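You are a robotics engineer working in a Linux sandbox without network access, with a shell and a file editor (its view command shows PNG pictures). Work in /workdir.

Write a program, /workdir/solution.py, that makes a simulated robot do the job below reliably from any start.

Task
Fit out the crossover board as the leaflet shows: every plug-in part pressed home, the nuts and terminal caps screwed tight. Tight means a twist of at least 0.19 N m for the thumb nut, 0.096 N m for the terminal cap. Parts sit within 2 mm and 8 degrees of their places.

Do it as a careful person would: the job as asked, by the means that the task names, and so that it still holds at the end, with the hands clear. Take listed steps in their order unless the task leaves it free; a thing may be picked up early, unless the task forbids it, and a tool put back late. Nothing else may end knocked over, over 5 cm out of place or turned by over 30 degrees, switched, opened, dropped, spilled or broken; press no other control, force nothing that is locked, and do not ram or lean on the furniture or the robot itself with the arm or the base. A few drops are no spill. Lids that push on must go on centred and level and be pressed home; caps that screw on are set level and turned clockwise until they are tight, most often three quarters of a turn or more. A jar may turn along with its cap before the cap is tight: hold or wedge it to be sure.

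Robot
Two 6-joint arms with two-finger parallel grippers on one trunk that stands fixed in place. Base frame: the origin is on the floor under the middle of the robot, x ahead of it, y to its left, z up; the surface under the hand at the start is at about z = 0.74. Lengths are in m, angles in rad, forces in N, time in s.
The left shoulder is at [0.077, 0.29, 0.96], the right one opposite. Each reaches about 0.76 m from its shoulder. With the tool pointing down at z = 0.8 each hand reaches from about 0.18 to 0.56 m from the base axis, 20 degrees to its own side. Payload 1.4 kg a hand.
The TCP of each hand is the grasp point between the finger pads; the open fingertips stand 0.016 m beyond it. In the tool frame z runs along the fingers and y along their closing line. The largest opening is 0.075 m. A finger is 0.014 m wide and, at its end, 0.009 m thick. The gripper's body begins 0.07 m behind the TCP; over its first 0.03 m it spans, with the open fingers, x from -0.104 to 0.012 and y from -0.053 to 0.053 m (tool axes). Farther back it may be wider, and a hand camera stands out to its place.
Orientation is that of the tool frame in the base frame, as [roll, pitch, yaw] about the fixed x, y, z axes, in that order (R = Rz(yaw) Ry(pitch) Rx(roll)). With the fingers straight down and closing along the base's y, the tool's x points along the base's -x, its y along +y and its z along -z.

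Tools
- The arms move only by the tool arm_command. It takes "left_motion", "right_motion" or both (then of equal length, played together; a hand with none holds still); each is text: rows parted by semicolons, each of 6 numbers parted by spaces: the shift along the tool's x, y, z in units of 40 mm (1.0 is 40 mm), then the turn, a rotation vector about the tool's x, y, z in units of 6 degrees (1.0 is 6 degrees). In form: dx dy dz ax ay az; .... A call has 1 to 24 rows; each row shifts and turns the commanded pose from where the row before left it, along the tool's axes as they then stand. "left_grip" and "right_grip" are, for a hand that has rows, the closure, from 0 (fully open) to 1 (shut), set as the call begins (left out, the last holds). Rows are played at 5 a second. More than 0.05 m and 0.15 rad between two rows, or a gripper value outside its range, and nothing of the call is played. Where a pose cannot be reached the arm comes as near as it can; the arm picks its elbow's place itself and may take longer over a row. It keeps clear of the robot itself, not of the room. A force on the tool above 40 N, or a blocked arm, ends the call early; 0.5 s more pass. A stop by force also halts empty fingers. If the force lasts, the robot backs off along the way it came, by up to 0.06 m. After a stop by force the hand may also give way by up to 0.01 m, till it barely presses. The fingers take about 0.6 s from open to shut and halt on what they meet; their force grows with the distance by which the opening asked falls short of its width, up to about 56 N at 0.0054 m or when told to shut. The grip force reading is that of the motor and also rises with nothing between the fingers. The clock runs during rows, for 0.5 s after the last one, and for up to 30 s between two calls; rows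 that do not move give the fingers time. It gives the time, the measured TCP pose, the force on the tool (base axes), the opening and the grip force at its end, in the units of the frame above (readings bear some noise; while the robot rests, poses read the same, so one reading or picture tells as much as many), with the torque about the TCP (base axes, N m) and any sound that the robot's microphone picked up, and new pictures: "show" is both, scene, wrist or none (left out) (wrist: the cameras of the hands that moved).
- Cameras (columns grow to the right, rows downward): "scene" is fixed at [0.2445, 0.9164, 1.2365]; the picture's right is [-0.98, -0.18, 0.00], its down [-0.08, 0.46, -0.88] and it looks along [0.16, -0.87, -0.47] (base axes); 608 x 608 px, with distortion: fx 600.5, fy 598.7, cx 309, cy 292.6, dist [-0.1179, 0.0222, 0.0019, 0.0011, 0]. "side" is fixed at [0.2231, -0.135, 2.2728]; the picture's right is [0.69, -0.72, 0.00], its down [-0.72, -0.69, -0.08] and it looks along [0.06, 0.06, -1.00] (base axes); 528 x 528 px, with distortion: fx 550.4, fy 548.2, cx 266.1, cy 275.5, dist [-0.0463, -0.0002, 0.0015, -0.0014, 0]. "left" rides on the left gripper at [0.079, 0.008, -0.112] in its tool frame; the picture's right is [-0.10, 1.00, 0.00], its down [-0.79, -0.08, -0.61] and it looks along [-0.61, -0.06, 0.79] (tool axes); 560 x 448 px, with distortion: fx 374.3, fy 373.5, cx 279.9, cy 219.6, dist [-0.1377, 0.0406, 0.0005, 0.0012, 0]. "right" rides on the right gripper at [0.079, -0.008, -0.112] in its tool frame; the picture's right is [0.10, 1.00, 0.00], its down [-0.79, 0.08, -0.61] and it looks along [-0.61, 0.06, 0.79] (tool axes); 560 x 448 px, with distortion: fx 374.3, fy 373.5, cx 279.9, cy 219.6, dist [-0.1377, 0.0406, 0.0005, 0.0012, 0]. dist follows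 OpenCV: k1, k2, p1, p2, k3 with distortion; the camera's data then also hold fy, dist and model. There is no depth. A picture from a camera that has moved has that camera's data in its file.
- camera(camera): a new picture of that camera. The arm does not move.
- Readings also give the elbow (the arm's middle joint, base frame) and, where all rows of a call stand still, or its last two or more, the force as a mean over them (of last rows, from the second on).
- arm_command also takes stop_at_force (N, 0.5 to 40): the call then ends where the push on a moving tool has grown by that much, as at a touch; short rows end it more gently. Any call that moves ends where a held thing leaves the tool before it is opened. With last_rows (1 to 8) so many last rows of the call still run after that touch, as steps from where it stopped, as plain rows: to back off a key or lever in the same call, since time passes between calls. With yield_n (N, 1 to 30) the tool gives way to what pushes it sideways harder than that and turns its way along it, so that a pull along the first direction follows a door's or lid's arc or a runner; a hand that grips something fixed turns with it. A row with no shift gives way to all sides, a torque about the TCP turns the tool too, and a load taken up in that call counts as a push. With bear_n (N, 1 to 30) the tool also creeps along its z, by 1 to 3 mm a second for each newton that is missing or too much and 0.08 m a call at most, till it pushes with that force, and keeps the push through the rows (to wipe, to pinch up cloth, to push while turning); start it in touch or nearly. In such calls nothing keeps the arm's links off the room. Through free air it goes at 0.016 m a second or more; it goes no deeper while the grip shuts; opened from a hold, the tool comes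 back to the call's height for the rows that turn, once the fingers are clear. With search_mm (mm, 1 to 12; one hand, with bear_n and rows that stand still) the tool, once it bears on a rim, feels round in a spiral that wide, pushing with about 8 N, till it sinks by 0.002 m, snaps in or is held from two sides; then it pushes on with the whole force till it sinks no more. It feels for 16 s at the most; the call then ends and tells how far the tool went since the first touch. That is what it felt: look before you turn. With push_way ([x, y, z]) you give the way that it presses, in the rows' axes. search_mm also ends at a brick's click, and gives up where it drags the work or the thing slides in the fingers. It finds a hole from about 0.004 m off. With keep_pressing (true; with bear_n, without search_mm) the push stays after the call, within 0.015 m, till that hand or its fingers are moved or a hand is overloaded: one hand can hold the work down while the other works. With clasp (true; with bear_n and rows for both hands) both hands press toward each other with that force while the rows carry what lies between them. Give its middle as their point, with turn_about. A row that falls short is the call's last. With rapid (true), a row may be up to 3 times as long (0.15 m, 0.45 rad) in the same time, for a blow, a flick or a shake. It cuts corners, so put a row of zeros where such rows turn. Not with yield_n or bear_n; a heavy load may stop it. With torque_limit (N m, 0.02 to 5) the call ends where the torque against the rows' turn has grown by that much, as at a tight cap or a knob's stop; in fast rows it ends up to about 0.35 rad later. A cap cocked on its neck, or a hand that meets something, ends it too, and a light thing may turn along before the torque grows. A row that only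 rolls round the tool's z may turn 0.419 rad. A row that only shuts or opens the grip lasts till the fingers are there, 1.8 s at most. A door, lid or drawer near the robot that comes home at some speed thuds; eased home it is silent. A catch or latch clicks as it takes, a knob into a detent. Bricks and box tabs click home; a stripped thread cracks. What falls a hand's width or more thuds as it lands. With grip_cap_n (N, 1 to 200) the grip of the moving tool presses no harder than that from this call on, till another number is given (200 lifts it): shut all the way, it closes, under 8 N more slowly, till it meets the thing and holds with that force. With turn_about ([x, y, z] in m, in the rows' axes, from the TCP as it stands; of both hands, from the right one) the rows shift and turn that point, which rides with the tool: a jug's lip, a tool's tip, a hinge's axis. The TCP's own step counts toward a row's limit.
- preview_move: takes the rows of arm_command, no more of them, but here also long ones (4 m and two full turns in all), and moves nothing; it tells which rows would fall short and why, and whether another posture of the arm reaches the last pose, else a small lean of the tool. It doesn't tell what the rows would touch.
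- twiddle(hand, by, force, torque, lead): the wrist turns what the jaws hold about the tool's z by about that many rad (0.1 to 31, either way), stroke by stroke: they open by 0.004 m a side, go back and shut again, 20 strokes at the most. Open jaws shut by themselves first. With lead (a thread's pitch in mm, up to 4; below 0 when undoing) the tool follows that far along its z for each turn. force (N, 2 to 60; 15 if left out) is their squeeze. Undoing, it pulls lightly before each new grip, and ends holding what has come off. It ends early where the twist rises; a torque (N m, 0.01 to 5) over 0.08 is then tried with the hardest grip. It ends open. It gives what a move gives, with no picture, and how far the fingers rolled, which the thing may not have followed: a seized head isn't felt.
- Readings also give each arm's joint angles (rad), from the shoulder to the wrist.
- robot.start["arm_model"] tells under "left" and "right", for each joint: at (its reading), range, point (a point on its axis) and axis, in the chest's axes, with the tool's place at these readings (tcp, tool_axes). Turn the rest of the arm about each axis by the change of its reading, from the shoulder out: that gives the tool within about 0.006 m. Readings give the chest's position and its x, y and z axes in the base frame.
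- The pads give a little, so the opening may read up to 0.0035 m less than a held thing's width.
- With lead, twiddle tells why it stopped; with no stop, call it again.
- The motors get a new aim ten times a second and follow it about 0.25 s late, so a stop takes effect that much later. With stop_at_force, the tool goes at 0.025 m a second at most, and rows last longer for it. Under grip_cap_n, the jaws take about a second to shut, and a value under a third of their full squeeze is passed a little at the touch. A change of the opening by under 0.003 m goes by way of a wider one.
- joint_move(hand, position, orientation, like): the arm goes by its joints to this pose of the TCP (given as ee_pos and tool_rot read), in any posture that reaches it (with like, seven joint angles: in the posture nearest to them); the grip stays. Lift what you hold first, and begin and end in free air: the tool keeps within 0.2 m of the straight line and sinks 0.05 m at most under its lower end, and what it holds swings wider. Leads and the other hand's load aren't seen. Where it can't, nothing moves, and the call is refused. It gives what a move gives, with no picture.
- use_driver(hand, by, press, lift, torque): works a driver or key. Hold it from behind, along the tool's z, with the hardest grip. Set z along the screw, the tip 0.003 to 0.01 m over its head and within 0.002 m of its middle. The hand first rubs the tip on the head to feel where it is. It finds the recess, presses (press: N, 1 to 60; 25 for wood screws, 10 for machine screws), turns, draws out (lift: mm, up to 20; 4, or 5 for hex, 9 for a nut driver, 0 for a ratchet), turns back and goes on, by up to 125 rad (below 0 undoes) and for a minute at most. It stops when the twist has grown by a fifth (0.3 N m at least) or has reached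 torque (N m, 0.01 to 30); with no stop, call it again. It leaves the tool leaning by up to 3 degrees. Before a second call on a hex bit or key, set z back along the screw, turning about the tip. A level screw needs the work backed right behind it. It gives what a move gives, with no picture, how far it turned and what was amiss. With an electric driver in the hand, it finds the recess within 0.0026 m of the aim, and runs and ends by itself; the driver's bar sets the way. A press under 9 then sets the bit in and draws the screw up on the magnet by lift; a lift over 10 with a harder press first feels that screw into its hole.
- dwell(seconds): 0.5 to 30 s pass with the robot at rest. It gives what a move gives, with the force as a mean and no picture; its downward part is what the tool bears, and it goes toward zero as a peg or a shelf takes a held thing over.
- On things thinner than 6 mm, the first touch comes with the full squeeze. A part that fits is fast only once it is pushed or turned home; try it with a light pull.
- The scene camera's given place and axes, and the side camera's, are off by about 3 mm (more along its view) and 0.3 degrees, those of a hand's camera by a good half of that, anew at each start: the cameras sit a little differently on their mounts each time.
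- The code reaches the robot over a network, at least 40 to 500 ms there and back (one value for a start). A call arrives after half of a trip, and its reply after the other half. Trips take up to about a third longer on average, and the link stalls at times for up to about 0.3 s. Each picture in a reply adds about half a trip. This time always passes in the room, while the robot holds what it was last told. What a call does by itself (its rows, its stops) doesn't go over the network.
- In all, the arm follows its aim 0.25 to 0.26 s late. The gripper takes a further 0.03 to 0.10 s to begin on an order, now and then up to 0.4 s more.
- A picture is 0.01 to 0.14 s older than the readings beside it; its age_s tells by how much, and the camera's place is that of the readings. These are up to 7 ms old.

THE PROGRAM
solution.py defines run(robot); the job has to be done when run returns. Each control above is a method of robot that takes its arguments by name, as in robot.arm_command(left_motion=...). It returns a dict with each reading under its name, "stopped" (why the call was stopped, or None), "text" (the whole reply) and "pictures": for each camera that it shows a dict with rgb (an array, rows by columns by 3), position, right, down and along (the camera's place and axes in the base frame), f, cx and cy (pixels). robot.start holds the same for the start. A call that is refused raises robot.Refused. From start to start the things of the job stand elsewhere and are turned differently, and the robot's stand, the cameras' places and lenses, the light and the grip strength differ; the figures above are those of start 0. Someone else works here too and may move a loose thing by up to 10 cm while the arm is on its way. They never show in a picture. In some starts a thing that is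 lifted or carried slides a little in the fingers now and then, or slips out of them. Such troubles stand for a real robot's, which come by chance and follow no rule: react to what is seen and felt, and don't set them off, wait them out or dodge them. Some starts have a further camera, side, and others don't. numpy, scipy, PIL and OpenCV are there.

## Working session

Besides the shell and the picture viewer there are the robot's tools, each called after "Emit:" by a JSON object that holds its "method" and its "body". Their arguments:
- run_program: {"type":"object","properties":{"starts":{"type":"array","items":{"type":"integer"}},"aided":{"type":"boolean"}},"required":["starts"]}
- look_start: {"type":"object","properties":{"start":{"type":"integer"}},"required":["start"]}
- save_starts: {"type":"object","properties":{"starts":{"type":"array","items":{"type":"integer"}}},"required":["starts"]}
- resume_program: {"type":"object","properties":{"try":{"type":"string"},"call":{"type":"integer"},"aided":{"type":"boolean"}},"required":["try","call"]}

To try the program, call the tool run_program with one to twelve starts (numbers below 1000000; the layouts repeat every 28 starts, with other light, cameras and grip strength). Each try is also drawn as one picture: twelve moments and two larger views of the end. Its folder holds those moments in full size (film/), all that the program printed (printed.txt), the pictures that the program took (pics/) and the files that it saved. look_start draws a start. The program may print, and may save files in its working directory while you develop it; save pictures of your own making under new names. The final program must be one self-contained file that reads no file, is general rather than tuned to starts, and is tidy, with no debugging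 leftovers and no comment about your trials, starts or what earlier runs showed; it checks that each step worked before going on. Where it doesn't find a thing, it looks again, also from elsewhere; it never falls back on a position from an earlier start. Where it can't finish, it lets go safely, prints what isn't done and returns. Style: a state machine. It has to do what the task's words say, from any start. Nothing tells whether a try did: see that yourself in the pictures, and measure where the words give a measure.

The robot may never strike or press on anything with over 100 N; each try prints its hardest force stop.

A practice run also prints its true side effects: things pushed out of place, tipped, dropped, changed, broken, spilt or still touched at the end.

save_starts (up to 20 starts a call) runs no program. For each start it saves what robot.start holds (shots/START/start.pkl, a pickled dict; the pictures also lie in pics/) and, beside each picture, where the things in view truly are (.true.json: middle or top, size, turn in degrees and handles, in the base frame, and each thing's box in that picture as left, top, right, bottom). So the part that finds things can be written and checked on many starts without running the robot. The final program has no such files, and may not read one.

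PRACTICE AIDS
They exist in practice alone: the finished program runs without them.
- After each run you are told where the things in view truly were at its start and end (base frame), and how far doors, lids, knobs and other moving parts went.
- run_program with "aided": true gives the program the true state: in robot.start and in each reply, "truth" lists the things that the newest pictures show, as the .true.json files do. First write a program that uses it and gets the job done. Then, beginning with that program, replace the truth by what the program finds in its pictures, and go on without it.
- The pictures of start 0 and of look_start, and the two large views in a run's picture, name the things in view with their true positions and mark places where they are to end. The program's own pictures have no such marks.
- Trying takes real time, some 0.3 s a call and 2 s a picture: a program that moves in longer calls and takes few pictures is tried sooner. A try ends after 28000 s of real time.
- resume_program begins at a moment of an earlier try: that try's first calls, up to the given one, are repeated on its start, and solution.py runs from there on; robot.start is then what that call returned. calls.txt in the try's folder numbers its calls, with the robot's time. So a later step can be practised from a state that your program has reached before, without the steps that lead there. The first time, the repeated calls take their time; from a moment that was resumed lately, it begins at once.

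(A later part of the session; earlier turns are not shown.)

```bash
cd /workdir; cat src/e_hand.py src/f_fit.py src/g_space.py
```

```text
from d_calib import *


# ----------------------------------------------------------------- the hand
# Tool frame. A finger is a wedge with a straight front edge and a web that sweeps back.

OPEN = 75.0
FINGER_Z = np.array([-68, -52, -40, -20, -12, 0, 8, 14, 16.0])
FINGER_BACK = np.array([-100, -90, -59, -38, -30.5, -19.5, -12, -7, -6])
FINGER_INNER = np.array([4.5, 4.5, 3.6, 1.7, 1.2, 0.45, 0.1, 0.4, 0.9])
FINGER_OUTER = np.array([25, 24.8, 19.9, 11.5, 8.2, 5.5, 4.6, 3, 1.7])
FINGER_FRONT, FINGER_TIP = 6.0, 16.0
HAND_BODY = [block((-104, 9), (-45, 45), (-98, -61)), block((-76, -12), (-32, 32), (-200, -98), True)]
HAND_CAMERA = block((0, 104), (-24, 24), (-142, -100))


def finger_points():
    """Points on one finger's skin, with y counted outwards from its pad."""
    points = []
    for z in (16, 12, 7, 1, -6, -14, -24, -36, -48, -58):
        back, outer = np.interp(z, FINGER_Z, FINGER_BACK), np.interp(z, FINGER_Z, FINGER_OUTER)
        for x in np.linspace(FINGER_FRONT, back, 3 if z > 0 else 4 if z > -40 else 6):
            points += [(x, 0, z), (x, max(outer, 4), z)]
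    return np.array(points)


FINGER_POINTS = finger_points()
BODY_BALLS = np.array([(x, y, -80, 21) for x in (-88, -60, -32, -6) for y in (-32, 0, 32)]
                      + [(-44, 0, -122, 34), (25, 0, -122, 12), (52, 0, -122, 14), (85, 0, -119, 25)], float)


def hand_balls(opening):
    """The hand as balls: rows of x, y, z and radius."""
    finger = np.c_[FINGER_POINTS + [0, opening / 2, 0], np.zeros(len(FINGER_POINTS))]
    return np.vstack([finger, finger * [1, -1, 1, 1], BODY_BALLS])


def finger_distance(points, opening):
    x, z, out = points[..., 0], points[..., 2], np.abs(points[..., 1]) - opening / 2
    return np.max([x - FINGER_FRONT, 0.7 * (np.interp(z, FINGER_Z, FINGER_BACK) - x), z - FINGER_TIP, FINGER_Z[0] - z,
                   -out, 0.93 * (out - np.interp(z, FINGER_Z, FINGER_OUTER))], 0)


def hand_distance(points, opening):
    return np.min([finger_distance(points, opening)] + [solid.distance(points) for solid in HAND_BODY + [HAND_CAMERA]], 0)


class Hand:
    """A hand at some pose, as a thing that hides others."""

    def __init__(self, pose, opening):
        self.pose, self.opening = pose, opening

    def hides(self, eye, points, margin=0.0):
        back = inv(self.pose)
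        eye, points = apply(back, eye), apply(back, points)
        steps = np.cumsum(np.geomspace(1, 6, 45))
        along = np.minimum(steps, norm(eye - points)[..., None] - 30)
        way = points[..., None, :] + unit(eye - points)[..., None, :] * along[..., None]
        hidden = np.any(finger_distance(way, self.opening + 2) < margin + 0.6, -1)
        return hidden | np.any([solid.hides(eye, points, margin) for solid in HAND_BODY], 0)


def hand_mask(view, mount, opening):
    """Which pixels of a hand's camera look past that hand."""
    rings = [[(x, opening / 2 + y, z) for x in (FINGER_FRONT, back) for y in (0, outer)]
             for z, back, outer in zip(FINGER_Z, FINGER_BACK, FINGER_OUTER)]
    pieces = [np.array(a + b) * [1, sign, 1] for a, b in zip(rings, rings[1:]) for sign in (1, -1)]
    pieces += [np.array([(x, y + step, z) for x in (7, -60) for step in (0, 15) for z in (-62, -95)], float)
               for y in range(-45, 45, 15)]
    covered = np.zeros(view.rgb.shape[:2], np.uint8)
    for piece in pieces:
        uv = view.pixels(apply(inv(mount), piece))
        cv2.fillConvexPoly(covered, cv2.convexHull(uv[uv[:, 0] > -900].round().astype(np.int32)), 1)
    return 1 - cv2.dilate(covered, cv2.getStructuringElement(cv2.MORPH_ELLIPSE, (9, 9)))


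def hand_outline(side, opening):
    """Strokes along the open hand's outline, as its own camera sees it."""
    strokes = []
    for sign in (1, -1):
        outer = np.c_[np.full(len(FINGER_Z), FINGER_FRONT), sign * (opening / 2 + FINGER_OUTER), FINGER_Z]
        inner = np.c_[FINGER_BACK, sign * (opening / 2 + FINGER_INNER), FINGER_Z]
        strokes += [stroke(line[k], line[k + 1], 8)[1:-1] for line, first in ((outer, 1), (inner, 3))
                    for k in range(first, 7)]
        strokes.append(stroke(*[[FINGER_FRONT, sign * (opening / 2 + y), 15.9] for y in (0.9, 1.7)]))
    mirror = [1, 1 if side == 'left' else -1, 1]
    ledges = [((6, 8, -63.05), (6, 14, -63.05)), ((6, 15, -63.05), (6, 21, -63.05)), ((3, -4, -72.1), (3, -16, -72.1))]
    return np.array(strokes + [stroke(a, b) * mirror for a, b in ledges])
from e_hand import *
from functools import lru_cache


# ------------------------------------------------- fitting things to pictures

def match_edges(view, strokes, seen, radius):
    """For each stroke in sight: its index, a point on it, its normal, and the place and strength of the nearest edge."""
    index = np.flatnonzero(seen.sum(1) >= 3)
    uv = view.project(strokes[index])
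    across = normals(uv)
    offsets = np.arange(-radius - 1.5, radius + 1.6, 0.5)
    p = profiles(view.light, uv, across, seen[index], offsets)
    offset, height = peaks(np.sqrt(norm(p[:, 4:] - p[:, :-4])), offsets[2:-2], 1 / (1 + 0.6 * (offsets[2:-2] / radius) ** 2))
    rows = np.arange(len(index))
    middle = np.round((seen[index] * np.arange(seen.shape[1])).sum(1) / seen[index].sum(1)).astype(int)
    return index, middle, across[rows, middle], (uv[rows, middle] * across[rows, middle]).sum(-1) + offset, height ** 2


def fit_edges(views, outline, first, spread, radii):
    """Move a thing from the pose first until its outline lies on the views' edges.

    outline(view, pose) gives strokes in the thing's frame and which of their points are in sight.
    Returns the pose, the share of the outline that found an edge, and the information matrix."""
    spread = np.asarray(spread, float)
    steps = np.vstack([np.zeros(6), 1e-3 * np.eye(6)])
    state, support, matrix = np.zeros(6), 0.0, np.eye(6)
    for radius in radii:
        pose = first @ twist(state * spread)
        matches = []
        for view in views:
            strokes, seen = outline(view, pose)
            if np.any(seen.sum(1) >= 3):
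                index, middle, across, target, strength = match_edges(view, apply(pose, strokes), seen, radius)
                matches.append((view, strokes[index, middle], across, target, np.clip(strength / 0.05 - 0.3, 0, 1)))
        if not matches:
            return first, 0.0, np.diag(1 / spread ** 2)
        trust = np.concatenate([match[-1] for match in matches])
        for width in np.geomspace(radius / 1.5, max(radius / 5, 0.6), 3):
            poses = first @ twist((state + steps) * spread)
            error = np.hstack([(view.project(apply(poses, points)) * across).sum(-1) - target
                               for view, points, across, target, _ in matches])
            J = (error[1:] - error[0]).T / 1e-3
            weight = trust / (1 + (error[0] / width) ** 2) ** 2 / 0.6 ** 2
            matrix = J.T @ (J * weight[:, None]) + np.eye(6)
            change = -np.linalg.solve(matrix, J.T @ (weight * error[0]) + state)
            state = state + change
        support = np.sum(trust / (1 + ((error[0] + J @ change) / 0.9) ** 2)) / (len(trust) + 2)
    return first @ twist(state * spread), support, matrix / np.outer(spread, spread)


def fit_seat(view, side, opening):
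    """The pose of a hand's camera in the tool frame and its information, from the open fingers in its picture."""
    strokes = apply(inv(MOUNT[side]), hand_outline(side, opening))
    seen = np.ones(strokes.shape[:2], bool)
    fits = [fit_edges([view], lambda *_: (strokes, seen), view.pose @ shift([0, *step]), SEAT_SPREAD, (12, 8, 5, 3, 2))
            for step in ((0, 0), (2, -2.5), (-2, 2.5))]
    pose, support, information = max(fits, key=lambda fit: fit[1])
    return MOUNT[side] @ inv(pose) @ view.pose, support, information


@lru_cache(None)
def body_edges(kind):
    """Strokes along a part's edges, with the normals of the two faces that meet there."""
    half, edges = kind.half, []
    if kind.round:
        for radius, z, faces in kind.rims:
            for arc in arcs([0, 0, z], radius, 12):
                up = np.sign(z) * EZ + 0 * arc
                edges.append((arc, up, unit(arc * [1, 1, 0]) if faces == 2 else up))
    else:
        for axis, b, c in np.array([(EX, EY, EZ), (EY, EZ, EX), (EZ, EX, EY)]):
            for m, n in ((b, c), (b, -c), (-b, c), (-b, -c)):
                for end in (-1, 1):
                    line = stroke(m + n + 0.08 * end * axis, m + n + 0.82 * end * axis) * half
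                    edges.append((line, m + 0 * line, n + 0 * line))
    return [np.array(column) for column in zip(*edges)]


def part_outline(kind, eye):
    """Strokes along the edges of a part, and which of their points face the eye; eyes may be stacked."""
    strokes, m, n = body_edges(kind)
    way = eye[..., None, None, :] - strokes
    facing = np.maximum((way * m).sum(-1), (way * n).sum(-1)) > 0.04 * norm(way)
    strokes = np.broadcast_to(strokes, way.shape)
    if kind.round and kind.half[2] > 8:
        radius, distance = kind.half[0], np.hypot(eye[..., 0], eye[..., 1])[..., None]
        angle = np.arctan2(eye[..., 1], eye[..., 0])[..., None] + np.arccos(np.minimum(radius / distance, 1)) * [1, 1, -1, -1]
        heights = np.outer([1, -1, 1, -1], np.linspace(0.08, 0.82, 6)) * kind.half[2]
        flanks = np.stack(np.broadcast_arrays(radius * np.cos(angle)[..., None], radius * np.sin(angle)[..., None], heights), -1)
        strokes = np.concatenate([strokes, flanks], -3)
        facing = np.concatenate([facing, np.broadcast_to((distance > 2 * radius)[..., None], flanks.shape[:-1])], -2)
    return strokes, facing


def fit_part(kind, views, first, spread, solids=(), radii=(5, 3, 2)):
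    def outline(view, pose):
        strokes, seen = part_outline(kind, apply(inv(pose), view.eye))
        points = apply(pose, strokes)
        uv = view.project(points)
        seen = seen & (norm(uv[:, 0] - uv[:, -1]) > 3)[:, None]
        seen[seen] = view.in_sight(points[seen], solids)
        return strokes, seen

    return fit_edges(views, outline, first, spread, radii)


def pin_strokes(kind):
    top = -kind.half[2]
    return np.array([stroke([0, y, top - 1.5], [0, y, top - PIN_LENGTH + 1]) for y in (kind.pitch / 2, -kind.pitch / 2)])


def pin_evidence(kind, views, poses, solids=()):
    """For each pose, how well the views bear out pins where that pose puts them; below zero speaks against it."""
    offsets = np.arange(-4, 4.1, 0.5)
    total = np.zeros(len(poses))
    for view in views:
        points = apply(poses, pin_strokes(kind).reshape(-1, 3)).reshape(len(poses), 2, -1, 3)
        seen = view.in_sight(points, solids)
        for k, pose in enumerate(poses):
            seen[k] &= ~Solid(pose, kind.half, kind.round).hides(view.eye, points[k], 0.4)
        points, seen = points.reshape(-1, 6, 3), seen.reshape(-1, 6)
        uv = view.project(points)
        across = normals(uv) * max(view.scale(points[0, 0]) / 2, 0.8)
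        p = profiles(view.light.mean(-1), uv, across, seen, offsets)
        rest = np.abs(p - np.linspace(p[:, :2].mean(1), p[:, -2:].mean(1), len(offsets), axis=1))
        ridge = np.sqrt(np.mean(rest[:, 4:-4] ** 2, 1)) - 0.4 * np.abs(p[:, :2].mean(1) - p[:, -2:].mean(1))
        weight = seen.mean(1) * np.clip(norm(uv[:, 0] - uv[:, -1]) / 6, 0, 1)
        total += (weight * np.clip(ridge / 0.04 - 1, -1, 2)).reshape(-1, 2).sum(1)
    return total


def edge_maps(view, corner, size):
    """How strong an edge of each of eight directions is near each pixel of a square of the picture."""
    patch = cv2.getRectSubPix(view.rgb, (size, size), tuple(corner + (size - 1) / 2))
    light = cv2.GaussianBlur(np.log(patch.astype(np.float32) + 25), (0, 0), 0.8)
    gx, gy = (cv2.Sobel(light, cv2.CV_32F, *order, scale=0.25) for order in ((1, 0), (0, 1)))
    strength = [norm(gx * np.float32(np.cos(a)) + gy * np.float32(np.sin(a))) for a in np.arange(8) * np.pi / 8]
    maps = [np.maximum(strength[k] - 1.5 * strength[k - 4] - 0.012, 0) for k in range(8)]
    return np.array([cv2.GaussianBlur(cv2.dilate(m / (m + 0.05), np.ones((3, 3))), (0, 0), 1.0) for m in maps])


def outline_scores(kind, views, poses, moves, solids):
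    """How well the part's outline meets edges in the views, for each of the poses shifted by each of the moves."""
    centre = poses[:, :3, 3].mean(0)
    total, weights = np.zeros((len(poses), len(moves))), np.full(len(poses), 1e-6)
    for view in views:
        strokes, facing = part_outline(kind, apply(inv(poses), view.eye[None])[:, 0])
        points = apply(poses, strokes[:, :, [1, 4]].reshape(len(poses), -1, 3)).reshape(len(poses), -1, 2, 3)
        uv = view.project(points)
        along = uv[:, :, 1] - uv[:, :, 0]
        weight = (facing[:, :, [1, 4]] & view.sees(uv)) * np.minimum(norm(along) / view.scale(centre), 6)[..., None]
        for solid in solids:
            weight *= ~solid.hides(view.eye, points, -2.5)
        direction = np.round(np.arctan2(along[..., 0], -along[..., 1]) / (np.pi / 8)).astype(int) % 8
        steps = np.round(view.project(centre + moves) - view.project(centre)).astype(int)
        size = 2 * int(view.scale(centre) * (norm(kind.half) + 12) + np.abs(steps).max()) + 1
        if size > 500 or not weight.any():
            continue
        corner = np.round(view.project(centre)) - size // 2
        cells = np.round(uv - corner).astype(int)
        index = ((direction[..., None] * size + cells[..., 1]) * size + cells[..., 0]).reshape(len(poses), -1)
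        maps, weight = edge_maps(view, corner, size).ravel(), weight.reshape(len(poses), -1)
        for k in range(len(poses)):
            used = weight[k] > 0
            total[k] += maps.take(index[k, used] + (steps[:, 1] * size + steps[:, 0])[:, None], mode='clip') @ weight[k, used]
        weights += weight.sum(1)
    return total / (weights + 0.15 * np.median(weights))[:, None]


def resting_poses(kind, x, y, level):
    """The ways in which a part can rest on a level surface, as far as its body's outline tells them apart."""
    sides = [turn(1, np.pi / 2)] + [turn(0, np.pi / 2)] * (not kind.round) if kind.pitch else []
    poses = []
    for side in sides + [np.eye(4)]:
        yaws = np.zeros(1) if kind.round and side[2, 2] > 0.9 else np.arange(0, 180, 7.5) * DEG
        poses += list(shift([x, y, level + np.abs(side[2, :3]) @ kind.half]) @ turn(2, yaws) @ side)
    return np.array(poses)


def level_spread(pose, along, yaw):
    """Spread, in a thing's own frame, of a pose that rests on a level surface."""
    upright = np.abs(pose[2, :3]) > 0.9
    return np.concatenate([np.where(upright, 0.5, along), np.where(upright, yaw, 0.6 * DEG)])


def best_few(poses, moves, scores, count):
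    chosen = np.argsort(-scores.max(1))[:count]
    return shift(moves[scores[chosen].argmax(1)]) @ poses[chosen]


def square_grid(reach, step, heights=(0,)):
    line = np.arange(-round(reach / step), round(reach / step) + 1) * step
    return np.stack(np.meshgrid(line, line, heights), -1).reshape(-1, 3).astype(float)


def pin_variants(kind, pose):
    """The poses that give a part's body the same outline."""
    if kind.round:
        return np.concatenate([pose @ turn(0, flip) @ turn(2, np.arange(0, 180, 4) * DEG) for flip in (0, np.pi)])
    return pose @ turn(0, np.arange(0, 360, 90 if kind.size[1] == kind.size[2] else 180) * DEG)
from f_fit import *


# --------------------------------------------------------------- free space

TABLE_TOP = block((TABLE_FRONT - 5, 900), (-1500, 1500), (TABLE - 40, TABLE))
PEDESTAL = block((-200, 162), (-450, 450), (780, 862))
LINK_BALLS = [(0, 0.5, 42), (0, 1, 48), (1, 0.25, 40), (1, 0.5, 36), (1, 0.75, 36), (1, 1, 44), (2, 1, 40)]


def place_balls(pose, balls):
    centres = apply(pose, balls[:, :3])
    return np.concatenate([centres, np.broadcast_to(balls[:, 3:], centres.shape[:-1] + (1,))], -1)


def link_balls(joints):
    """An arm up to its wrist as balls, from the arm's base."""
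    points = arm_points(joints)
    centres = [points[..., k, :] * (1 - share) + points[..., k + 1, :] * share for k, share, _ in LINK_BALLS]
    outward = -(turn(2, joints[..., 0]) @ turn(1, joints[..., 1:4].sum(-1)))[..., :3, 0]
    centres += [points[..., 3, :] + 72 * outward, 0.7 * points[..., 2, :] + 0.3 * points[..., 3, :] + 55 * outward]
    radii = np.array([ball[2] for ball in LINK_BALLS] + [44, 36])
    centres = np.stack(centres, -2)
    return np.concatenate([centres, np.broadcast_to(radii[:, None], centres.shape[:-1] + (1,))], -1)


def part_balls(kind):
    """Points on the corners, edges and pins of a part."""
    points = body_edges(kind)[0][:, -1]
    if kind.pitch:
        points = np.vstack([points, [[0, y, -kind.half[2] - PIN_LENGTH] for y in (kind.pitch / 2, -kind.pitch / 2)]])
    return np.c_[points, np.ones(len(points))]


def gaps(balls, solids, reach=30.0):
    """The smallest distance of each set of balls from the solids, as far as reach."""
    flat = balls.reshape(-1, 4)
    best = np.full(len(flat), reach)
    low, high = (flat[:, :3] - flat[:, 3:] - reach).T.copy(), (flat[:, :3] + flat[:, 3:] + reach).T.copy()
    lowest, highest = low.min(1, initial=np.inf), high.max(1, initial=-np.inf)
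    for solid in solids:
        bottom, top = solid.centre - solid.extent, solid.centre + solid.extent
        if np.all(lowest < top) and np.all(highest > bottom):
            near = np.flatnonzero((low[2] < top[2]) & (low[1] < top[1]) & (high[1] > bottom[1])
                                  & (low[0] < top[0]) & (high[0] > bottom[0]))
            best[near] = np.minimum(best[near], solid.distance(flat[near, :3]) - flat[near, 3])
    return best.reshape(balls.shape[:-1]).min(-1)


def ball_gaps(a, b):
    return (norm(a[..., :, None, :3] - b[..., None, :, :3]) - a[..., :, None, 3] - b[..., None, :, 3]).min((-1, -2))


def hand_gaps(balls, pose, opening):
    """The smallest distance of each set of balls from a hand."""
    return (hand_distance(apply(inv(pose), balls[..., :3]), opening) - balls[..., 3]).min(-1)


def interpolate(waypoints, step=0.07):
    """Joint angles in small steps along straight lines between the waypoints."""
    path = [waypoints[0][None]]
    for a, b in zip(waypoints, waypoints[1:]):
        path.append(np.linspace(a, b, int(np.max(np.abs(b - a) * [1.5, 1.5, 1.2, 0.8, 0.6, 0.4]) / step) + 2)[1:])
    return np.vstack(path)


def between(a, b, count):
    """Poses on the straight way from a to b, without a."""
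    return a @ twist(np.linspace(0, 1, count + 1)[1:, None] * untwist(inv(a) @ b))
```

```bash
cd /workdir; cat src/h_rig.py src/i_move.py
```

```text
from g_space import *


# ----------------------------------------------------------------- the arms

STICTION = np.array([3.0, 7.0, 5.0, 4.0, 4.5, 4.5]) * 1e-3
ROW_UNITS = np.repeat([40, 6 * DEG], 3)
ROW_SHIFT, ROW_TURN = 42.0, 0.135


class Trouble(Exception):
    """A step did not work out."""


class Arm:
    """One arm: its readings, the aim that its motors hold, and what it carries."""

    def __init__(self, side, calibration, reply):
        self.side, self.calibration = side, calibration
        self.joints = self.aim = inverse(inv(ARM_BASE[side]) @ read_pose(reply, side))
        self.heading = self.sense = np.zeros(6)
        self.trim = np.eye(4)
        self.load = None
        self.read(reply)

    def read(self, reply):
        joints = inverse(inv(ARM_BASE[self.side]) @ read_pose(reply, self.side))
        self.sense = np.clip(self.sense + self.heading * np.abs(joints - self.joints) / 0.003, -1, 1)
        self.joints = joints
        self.opening = 1000 * reply[self.side + '_grip_width']
        self.squeeze = reply[self.side + '_grasp_force']
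        self.force = np.array(reply.get(self.side + '_mean force', reply[self.side + '_wrist_force']), float)

    def aim_through(self, aims):
        """The rows of arm_command that take the motors through these aims."""
        aims = np.vstack([self.aim, aims])
        for step in np.diff(aims, axis=0):
            self.heading = np.where(np.abs(step) > 0.0005, np.sign(step), self.heading)
        self.aim = aims[-1]
        poses = forward(aims)
        rows = untwist(inv(poses[:-1]) @ poses[1:]) / ROW_UNITS
        return ';'.join(' '.join(f'{value:.6f}' for value in row) for row in rows)

    @property
    def pose(self):
        return self.calibration.tool(self.side, self.joints, self.sense) @ self.trim

    @property
    def mount(self):
        return self.calibration.arms[self.side]['mount']

    @property
    def hand(self):
        return Hand(self.pose, self.opening)

    def solve(self, pose):
        return self.calibration.joints(self.side, pose @ inv(self.trim))

    def tool(self, joints):
        return self.calibration.tool(self.side, joints)

    def links(self, joints):
        balls = link_balls(self.calibration.true_joints(self.side, joints))
        balls[..., :3] = apply(self.calibration.arms[self.side]['origin'], balls[..., :3])
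        return balls

    def balls(self, joints, opening=None):
        """The whole arm, with what it carries, as balls."""
        hand = hand_balls(self.opening if opening is None else opening)
        if self.load:
            hand = np.vstack([hand, place_balls(self.load.in_hand, part_balls(self.load.kind))])
        return np.concatenate([self.links(joints), place_balls(self.tool(joints), hand)], -2)

    def can_take(self, joints, room=0.05):
        """Whether the joints are in range, with the hand clear of its own arm."""
        fine = joint_room(joints) > room
        links = link_balls(joints[fine])
        fine[fine] = ((ball_gaps(place_balls(forward(joints[fine]), BODY_BALLS[[0, 2, -1]]), links[:, :6]) > 5)
                      & (links[:, 6, 0] * np.cos(joints[fine][:, 0]) + links[:, 6, 1] * np.sin(joints[fine][:, 0]) > 90))
        return fine

    def aims(self, path):
        """Aims that draw the joints along the path in spite of their friction."""
        slack, aims = self.aim - self.joints, []
        for joints, step in zip(path, np.diff(np.vstack([self.joints, path]), axis=0)):
            slack = np.clip(slack + 1.5 * step, np.minimum(slack, -STICTION), np.maximum(slack, STICTION))
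            aims.append(joints + slack)
        return np.array(aims)


def pace(paths, speed=1.0):
    """Dense joint paths of any lengths as rows of one length that start and end gently."""
    fine = np.linspace(0, 1, 100)

    def at(path, shares):
        return np.stack([np.interp(shares, np.linspace(0, 1, len(path)), column) for column in path.T], -1)

    effort = 1e-6
    for path in paths.values():
        poses = forward(at(path, fine))
        steps = untwist(inv(poses[:-1]) @ poses[1:])
        effort = np.maximum(effort, np.maximum(norm(steps[:, :3]) / ROW_SHIFT, norm(steps[:, 3:]) / ROW_TURN))
    spent = np.concatenate([[0], np.cumsum(effort)])
    count = int(spent[-1] / speed * 1.1 + 1.7)
    weights = np.minimum(1, 0.5 * np.minimum(np.arange(count) + 1.2, count - np.arange(count)))
    shares = np.interp(np.cumsum(weights) / weights.sum() * spent[-1], spent, fine)
    return {key: at(path, shares) for key, path in paths.items()}


class Rig:
    """Both arms, moved and read in the board frame."""

    def __init__(self, robot):
        self.robot = robot
        self.calibration = Calibration()
        self.arms = [Arm(side, self.calibration, robot.start) for side in SIDES]

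    def other(self, arm):
        return self.arms[1 - self.arms.index(arm)]

    def call(self, tool, **arguments):
        reply = getattr(self.robot, tool)(**arguments)
        for arm in self.arms:
            arm.read(reply)
        return reply

    def play(self, aims, grips=None, hold=0, show='none', **options):
        """Send the motors through the aims; grips are openings in mm."""
        aims = {arm: np.vstack([rows] + [rows[-1:]] * hold) for arm, rows in aims.items()}
        count = len(next(iter(aims.values())))
        for first in range(0, count, 24):
            arguments = {arm.side + '_grip': float(np.clip(1 - opening / OPEN, 0, 1)) for arm, opening in (grips or {}).items()}
            for arm, rows in aims.items():
                arguments[arm.side + '_motion'] = arm.aim_through(rows[first:first + 24])
            reply = self.call('arm_command', show=show if first + 24 >= count else 'none', **arguments, **options)
            if reply['stopped']:
                self.anchor(*aims)
                break
        return reply

    @staticmethod
    def anchor(*arms):
        """Take it that the motors aim near to where the joints are."""
        for arm in arms:
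            arm.aim = arm.joints + np.clip(arm.aim - arm.joints, -1.5 * STICTION, 1.5 * STICTION)

    def follow(self, paths, speed=1.0, **options):
        """Move the arms together along joint paths."""
        rows = pace({arm: np.vstack([arm.joints, path]) for arm, path in paths.items()}, speed)
        return self.play({arm: arm.aims(path) for arm, path in rows.items()}, **options)

    def line(self, arm, pose):
        path = arm.solve(between(arm.pose, pose, 8))
        if joint_room(path).min() < -0.02:
            raise Trouble('a pose is out of reach')
        return path

    def slide(self, arm, pose, speed=0.3, **options):
        """Move the tool on a straight line."""
        return self.follow({arm: self.line(arm, pose)}, speed, **options)

    def settle(self, arm, pose, focus=(0, 0, FINGER_TIP), within=0.45, tries=5):
        """Nudge the tool until its point focus is where pose puts it."""
        for attempt in range(tries + 1):
            error = untwist(inv(arm.pose @ shift(focus)) @ pose @ shift(focus))
            if attempt == tries or (norm(error[:3]) < within and norm(error[3:]) < within * 1.5 * DEG):
                return norm(error[:3])
            here = self.calibration.joints(arm.side, arm.pose @ inv(arm.trim))
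            step = arm.solve(pose) - here
            if attempt or norm(error[:3]) < 1:
                self.play({arm: (arm.aim + step)[None]})
            else:
                self.play({arm: arm.aims([arm.joints + step])})

    def grip(self, arm, opening, **options):
        return self.play({arm: arm.aim[None]}, {arm: opening}, **options)

    def view(self, arm, picture):
        view = View(picture, arm.pose @ arm.mount)
        view.free = hand_mask(view, arm.mount, arm.opening + 2 * bool(arm.load))
        view.hands = [each.hand for each in self.arms]
        return view

    def learn(self, arm, view, solids):
        """Look for the board in a fresh view; where it shows, improve the calibration and the view's pose."""
        calibration, side = self.calibration, arm.side
        if view.sees(view.project(PRINT_LINES[:, 2])).sum() < 14:
            return False
        found = track_board(view, solids, np.clip(2 * calibration.doubt(side, arm.joints), 1.5, 8))
        if found is None:
            return False
        pose, information = found[:2]
        calibration.add(side, arm.joints, arm.sense, pose, information)
        calibration.fit(1)
        expected = calibration.camera(side, arm.joints, arm.sense) @ PIVOT
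        gain = np.linalg.solve(information + np.linalg.inv(3 * calibration.MISFIT), information)
        view.pose = expected @ twist(gain @ untwist(inv(expected) @ pose @ PIVOT)) @ inv(PIVOT)
        arm.trim = inv(calibration.tool(side, arm.joints, arm.sense)) @ view.pose @ inv(arm.mount)
        view.hands = [each.hand for each in self.arms]
        return True
from h_rig import *
from itertools import islice


# ------------------------------------------------------- moving about the bench

PARKED = {side: inverse(inv(ARM_BASE[side]) @ downward([290, 440 * sign, 1000], 0.3 * sign))
          for side, sign in zip(SIDES, (1, -1))}
TRAVEL_GAP = 14.0


class Part:
    """A part, with its pose on the bench or in a hand; rough means that only its whereabouts are known."""

    def __init__(self, kind, pose, rough=False):
        self.kind, self.pose, self.rough = kind, pose, rough
        self.in_hand = None
        self.place = None

    @property
    def solids(self):
        kind = self.kind
        if self.rough and kind.pitch:
            return [Solid(shift(self.pose[:3, 3]), [norm(kind.half[1:]) + 5] * 2 + [15], True)]
        body = Solid(self.pose, kind.half + 2 * self.rough, kind.round)
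        if not kind.pitch or self.place:
            return [body]
        pins = self.pose @ shift([0, 0, -kind.half[2] - PIN_LENGTH / 2])
        return [body, Solid(pins, [1, kind.pitch / 2 + 1, PIN_LENGTH / 2])]


class Mover(Rig):
    """The rig, with what it knows of the things around it."""

    def __init__(self, robot):
        super().__init__(robot)
        self.parts = []
        self.backdrop = []
        self.random = np.random.default_rng(0)

    def things(self, skip=None):
        """What stands on the board and the table."""
        return FITTINGS + [solid for part in self.parts if part is not skip and part.in_hand is None for solid in part.solids]

    def obstacles(self, skip=None):
        pedestal = Solid(self.calibration.arms['base'] @ PEDESTAL.pose, PEDESTAL.half)
        return [TABLE_TOP, pedestal] + self.backdrop + BOARD + RAILS + self.things(skip)

    def room(self, arm, joints, opening=None, skip=None):
        """How far the arm keeps from the obstacles at each set of joint angles."""
        return gaps(arm.balls(joints, opening)[..., 1:, :], self.obstacles(skip))

    @staticmethod
    def room_between(a, a_joints, b, b_joints):
        """How far two arms keep from each other."""
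        a_balls, b_balls, links = a.balls(a_joints), b.balls(b_joints), len(LINK_BALLS) + 2
        return np.min([hand_gaps(a_balls, b.tool(b_joints), b.opening), hand_gaps(b_balls, a.tool(a_joints), a.opening),
                       ball_gaps(a_balls[..., :links, :], b_balls[..., :links, :]) - 10], 0)

    def raised(self, arm, joints, height):
        lifted = self.calibration.joints(arm.side, shift([0, 0, height]) @ arm.tool(joints))
        return lifted if joint_room(lifted) > 0.02 else np.clip(joints + np.array([0, -1.5, 1, 0, 0, 0]) * height / 400,
                                                                JOINT_LOW + 0.03, JOINT_HIGH - 0.03)

    def routes(self, arm, goal, opening=None):
        """Joint paths to the goal that keep clear of the obstacles, the plainest first."""
        start = arm.joints
        detours = [[]]
        for height in (50, 110):
            up, over = self.raised(arm, start, height), self.raised(arm, goal, height)
            detours += [[self.raised(arm, (start + goal) / 2, height)], [up], [over], [up, over]]
        detours += [[up, PARKED[arm.side], over]]
        detours += [[up, (up + over) / 2 + self.random.normal(0, 0.4, 6), over] for _ in range(25)]
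        for detour in detours:
            path = interpolate([start] + detour + [goal])
            if arm.can_take(path[2:-2], -0.03).all():
                room = self.room(arm, path, opening)
                if keeps_clear(room, TRAVEL_GAP):
                    yield path

    def travel(self, goals, grips=None, **options):
        """Take one arm or both to joint angles; an arm without a goal makes way if it has to."""
        grips = grips or {}
        goals = {arm: goals.get(arm, arm.joints) for arm in self.arms} | goals
        moving = [arm for arm in self.arms if goals[arm] is not arm.joints]
        openings = {arm: max(arm.opening, grips.get(arm, 0)) for arm in self.arms}
        paths = {arm: next(self.routes(arm, goals[arm], openings[arm]), None) for arm in moving}
        if any(path is None for path in paths.values()):
            raise Trouble('there is no clear way')
        if not self.pass_each_other(paths):
            idle = self.other(moving[0]) if len(moving) == 1 else None
            aside = {idle: next(self.routes(idle, PARKED[idle.side]), idle.joints[None])} if idle else {}
            if not (idle and self.pass_each_other(paths | aside)):
                return self.travel_in_turn({arm: goals[arm] for arm in moving}, grips, **options)
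            paths |= aside
        return self.run_paths(paths, grips, **options)

    def run_paths(self, paths, grips=None, **options):
        for arm in paths:
            arm.trim = np.eye(4)
        reply = self.follow(paths, grips={arm: grips[arm] for arm in grips or {} if arm in paths}, hold=1, **options)
        self.anchor(*paths)
        if reply['stopped']:
            raise Trouble('a move was stopped: ' + reply['stopped'])
        return reply

    def pass_each_other(self, paths):
        rows = pace({arm: paths.get(arm, np.array([arm.joints] * 2)) for arm in self.arms}, 0.6)
        a, b = (np.vstack([arm.joints, rows[arm]]) for arm in self.arms)
        return keeps_clear(self.room_between(self.arms[0], a, self.arms[1], b), 20)

    def travel_in_turn(self, goals, grips, **options):
        """Park whichever arm is in the way, then move one arm after the other."""
        waiting, reply = list(goals), None
        unparked = [arm for arm in self.arms[::-1] if arm not in goals] + waiting[::-1]
        while waiting:
            moves = [(arm, goals[arm], waiting) for arm in waiting] + [(arm, PARKED[arm.side], unparked) for arm in unparked]
            for arm, goal, queue in moves:
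                others = [each for each in waiting if each is not arm]
                blocked = self.room_between(arm, goal, self.other(arm), self.other(arm).joints) < 2
                if blocked or (queue is unparked and arm in goals and arm not in waiting):
                    continue
                routes = islice(self.routes(arm, goal, max(arm.opening, grips.get(arm, 0))), 8)
                path = next((path for path in routes if self.pass_each_other({arm: path})), None)
                if path is not None:
                    last = queue is waiting and not others
                    reply = self.run_paths({arm: path}, grips, **(options if last else {}))
                    queue.remove(arm)
                    break
            else:
                raise Trouble('the arms are in each other\'s way')
        return reply

    def look(self, arm, reply=None):
        """A view from a hand's camera: the picture in the reply, or else a new one."""
        picture = (reply or {}).get('pictures', {}).get(arm.side)
        view = self.view(arm, picture or self.robot.camera(camera=arm.side)['pictures'][arm.side])
        carried = [Solid(each.pose @ each.load.in_hand, each.load.kind.half + 2, each.load.kind.round)
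                   for each in self.arms if each.load]
        self.learn(arm, view, self.things() + carried + [self.other(arm).hand] * self.are_close())
        return view

    def are_close(self):
        return bool(norm(self.arms[0].pose[:3, 3] - self.arms[1].pose[:3, 3]) < 330)

    def viewpoint(self, arm, target, distances=(180, 240), elevations=(55, 88), apart_from=(), aims=(2, 19)):
        """Joint angles, near the present ones, at which the hand's camera has the target ahead of its fingers."""
        draw = lambda low, high: self.random.uniform(low, high, 3000)
        bearing = turn(2, draw(-np.pi, np.pi)) @ turn(1, (90 + draw(*elevations)) * DEG)
        cameras = (shift(target) @ bearing @ shift(-draw(*distances)[:, None] * EZ) @ turn(2, draw(-np.pi, np.pi))
                   @ turn(0, -draw(*aims) * DEG))
        joints = self.calibration.joints(arm.side, cameras @ inv(arm.mount))
        cost = norm((joints - arm.joints) * [2, 2, 1.5, 1, 1, 0.7]) + 0.004 * norm(cameras[:, :3, 3] - target)
        cost += 2 * np.maximum(0.6 + (cameras @ inv(arm.mount))[:, 2, 2], 0)
        for view in apart_from:
            cost += 6 * np.maximum(0.55 - norm(unit(view.eye - target) + bearing[:, :3, 2]), 0)
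        order = np.flatnonzero(arm.can_take(joints, 0.06))
        order = order[np.argsort(cost[order])]
        for batch in (order[:8], order[8:80]):
            clear = batch[self.room(arm, joints[batch], OPEN if not arm.load else None) > 20] if len(batch) else []
            if len(clear):
                return joints[clear[0]]
        return None


def keeps_clear(room, gap):
    """Whether a path keeps the gap, or near its ends at least no less than the ends themselves."""
    steps = np.arange(len(room))
    return bool(np.all(room >= np.minimum(gap, np.minimum(room[0] + steps, room[-1] + steps[::-1]) - 1.5)))
```

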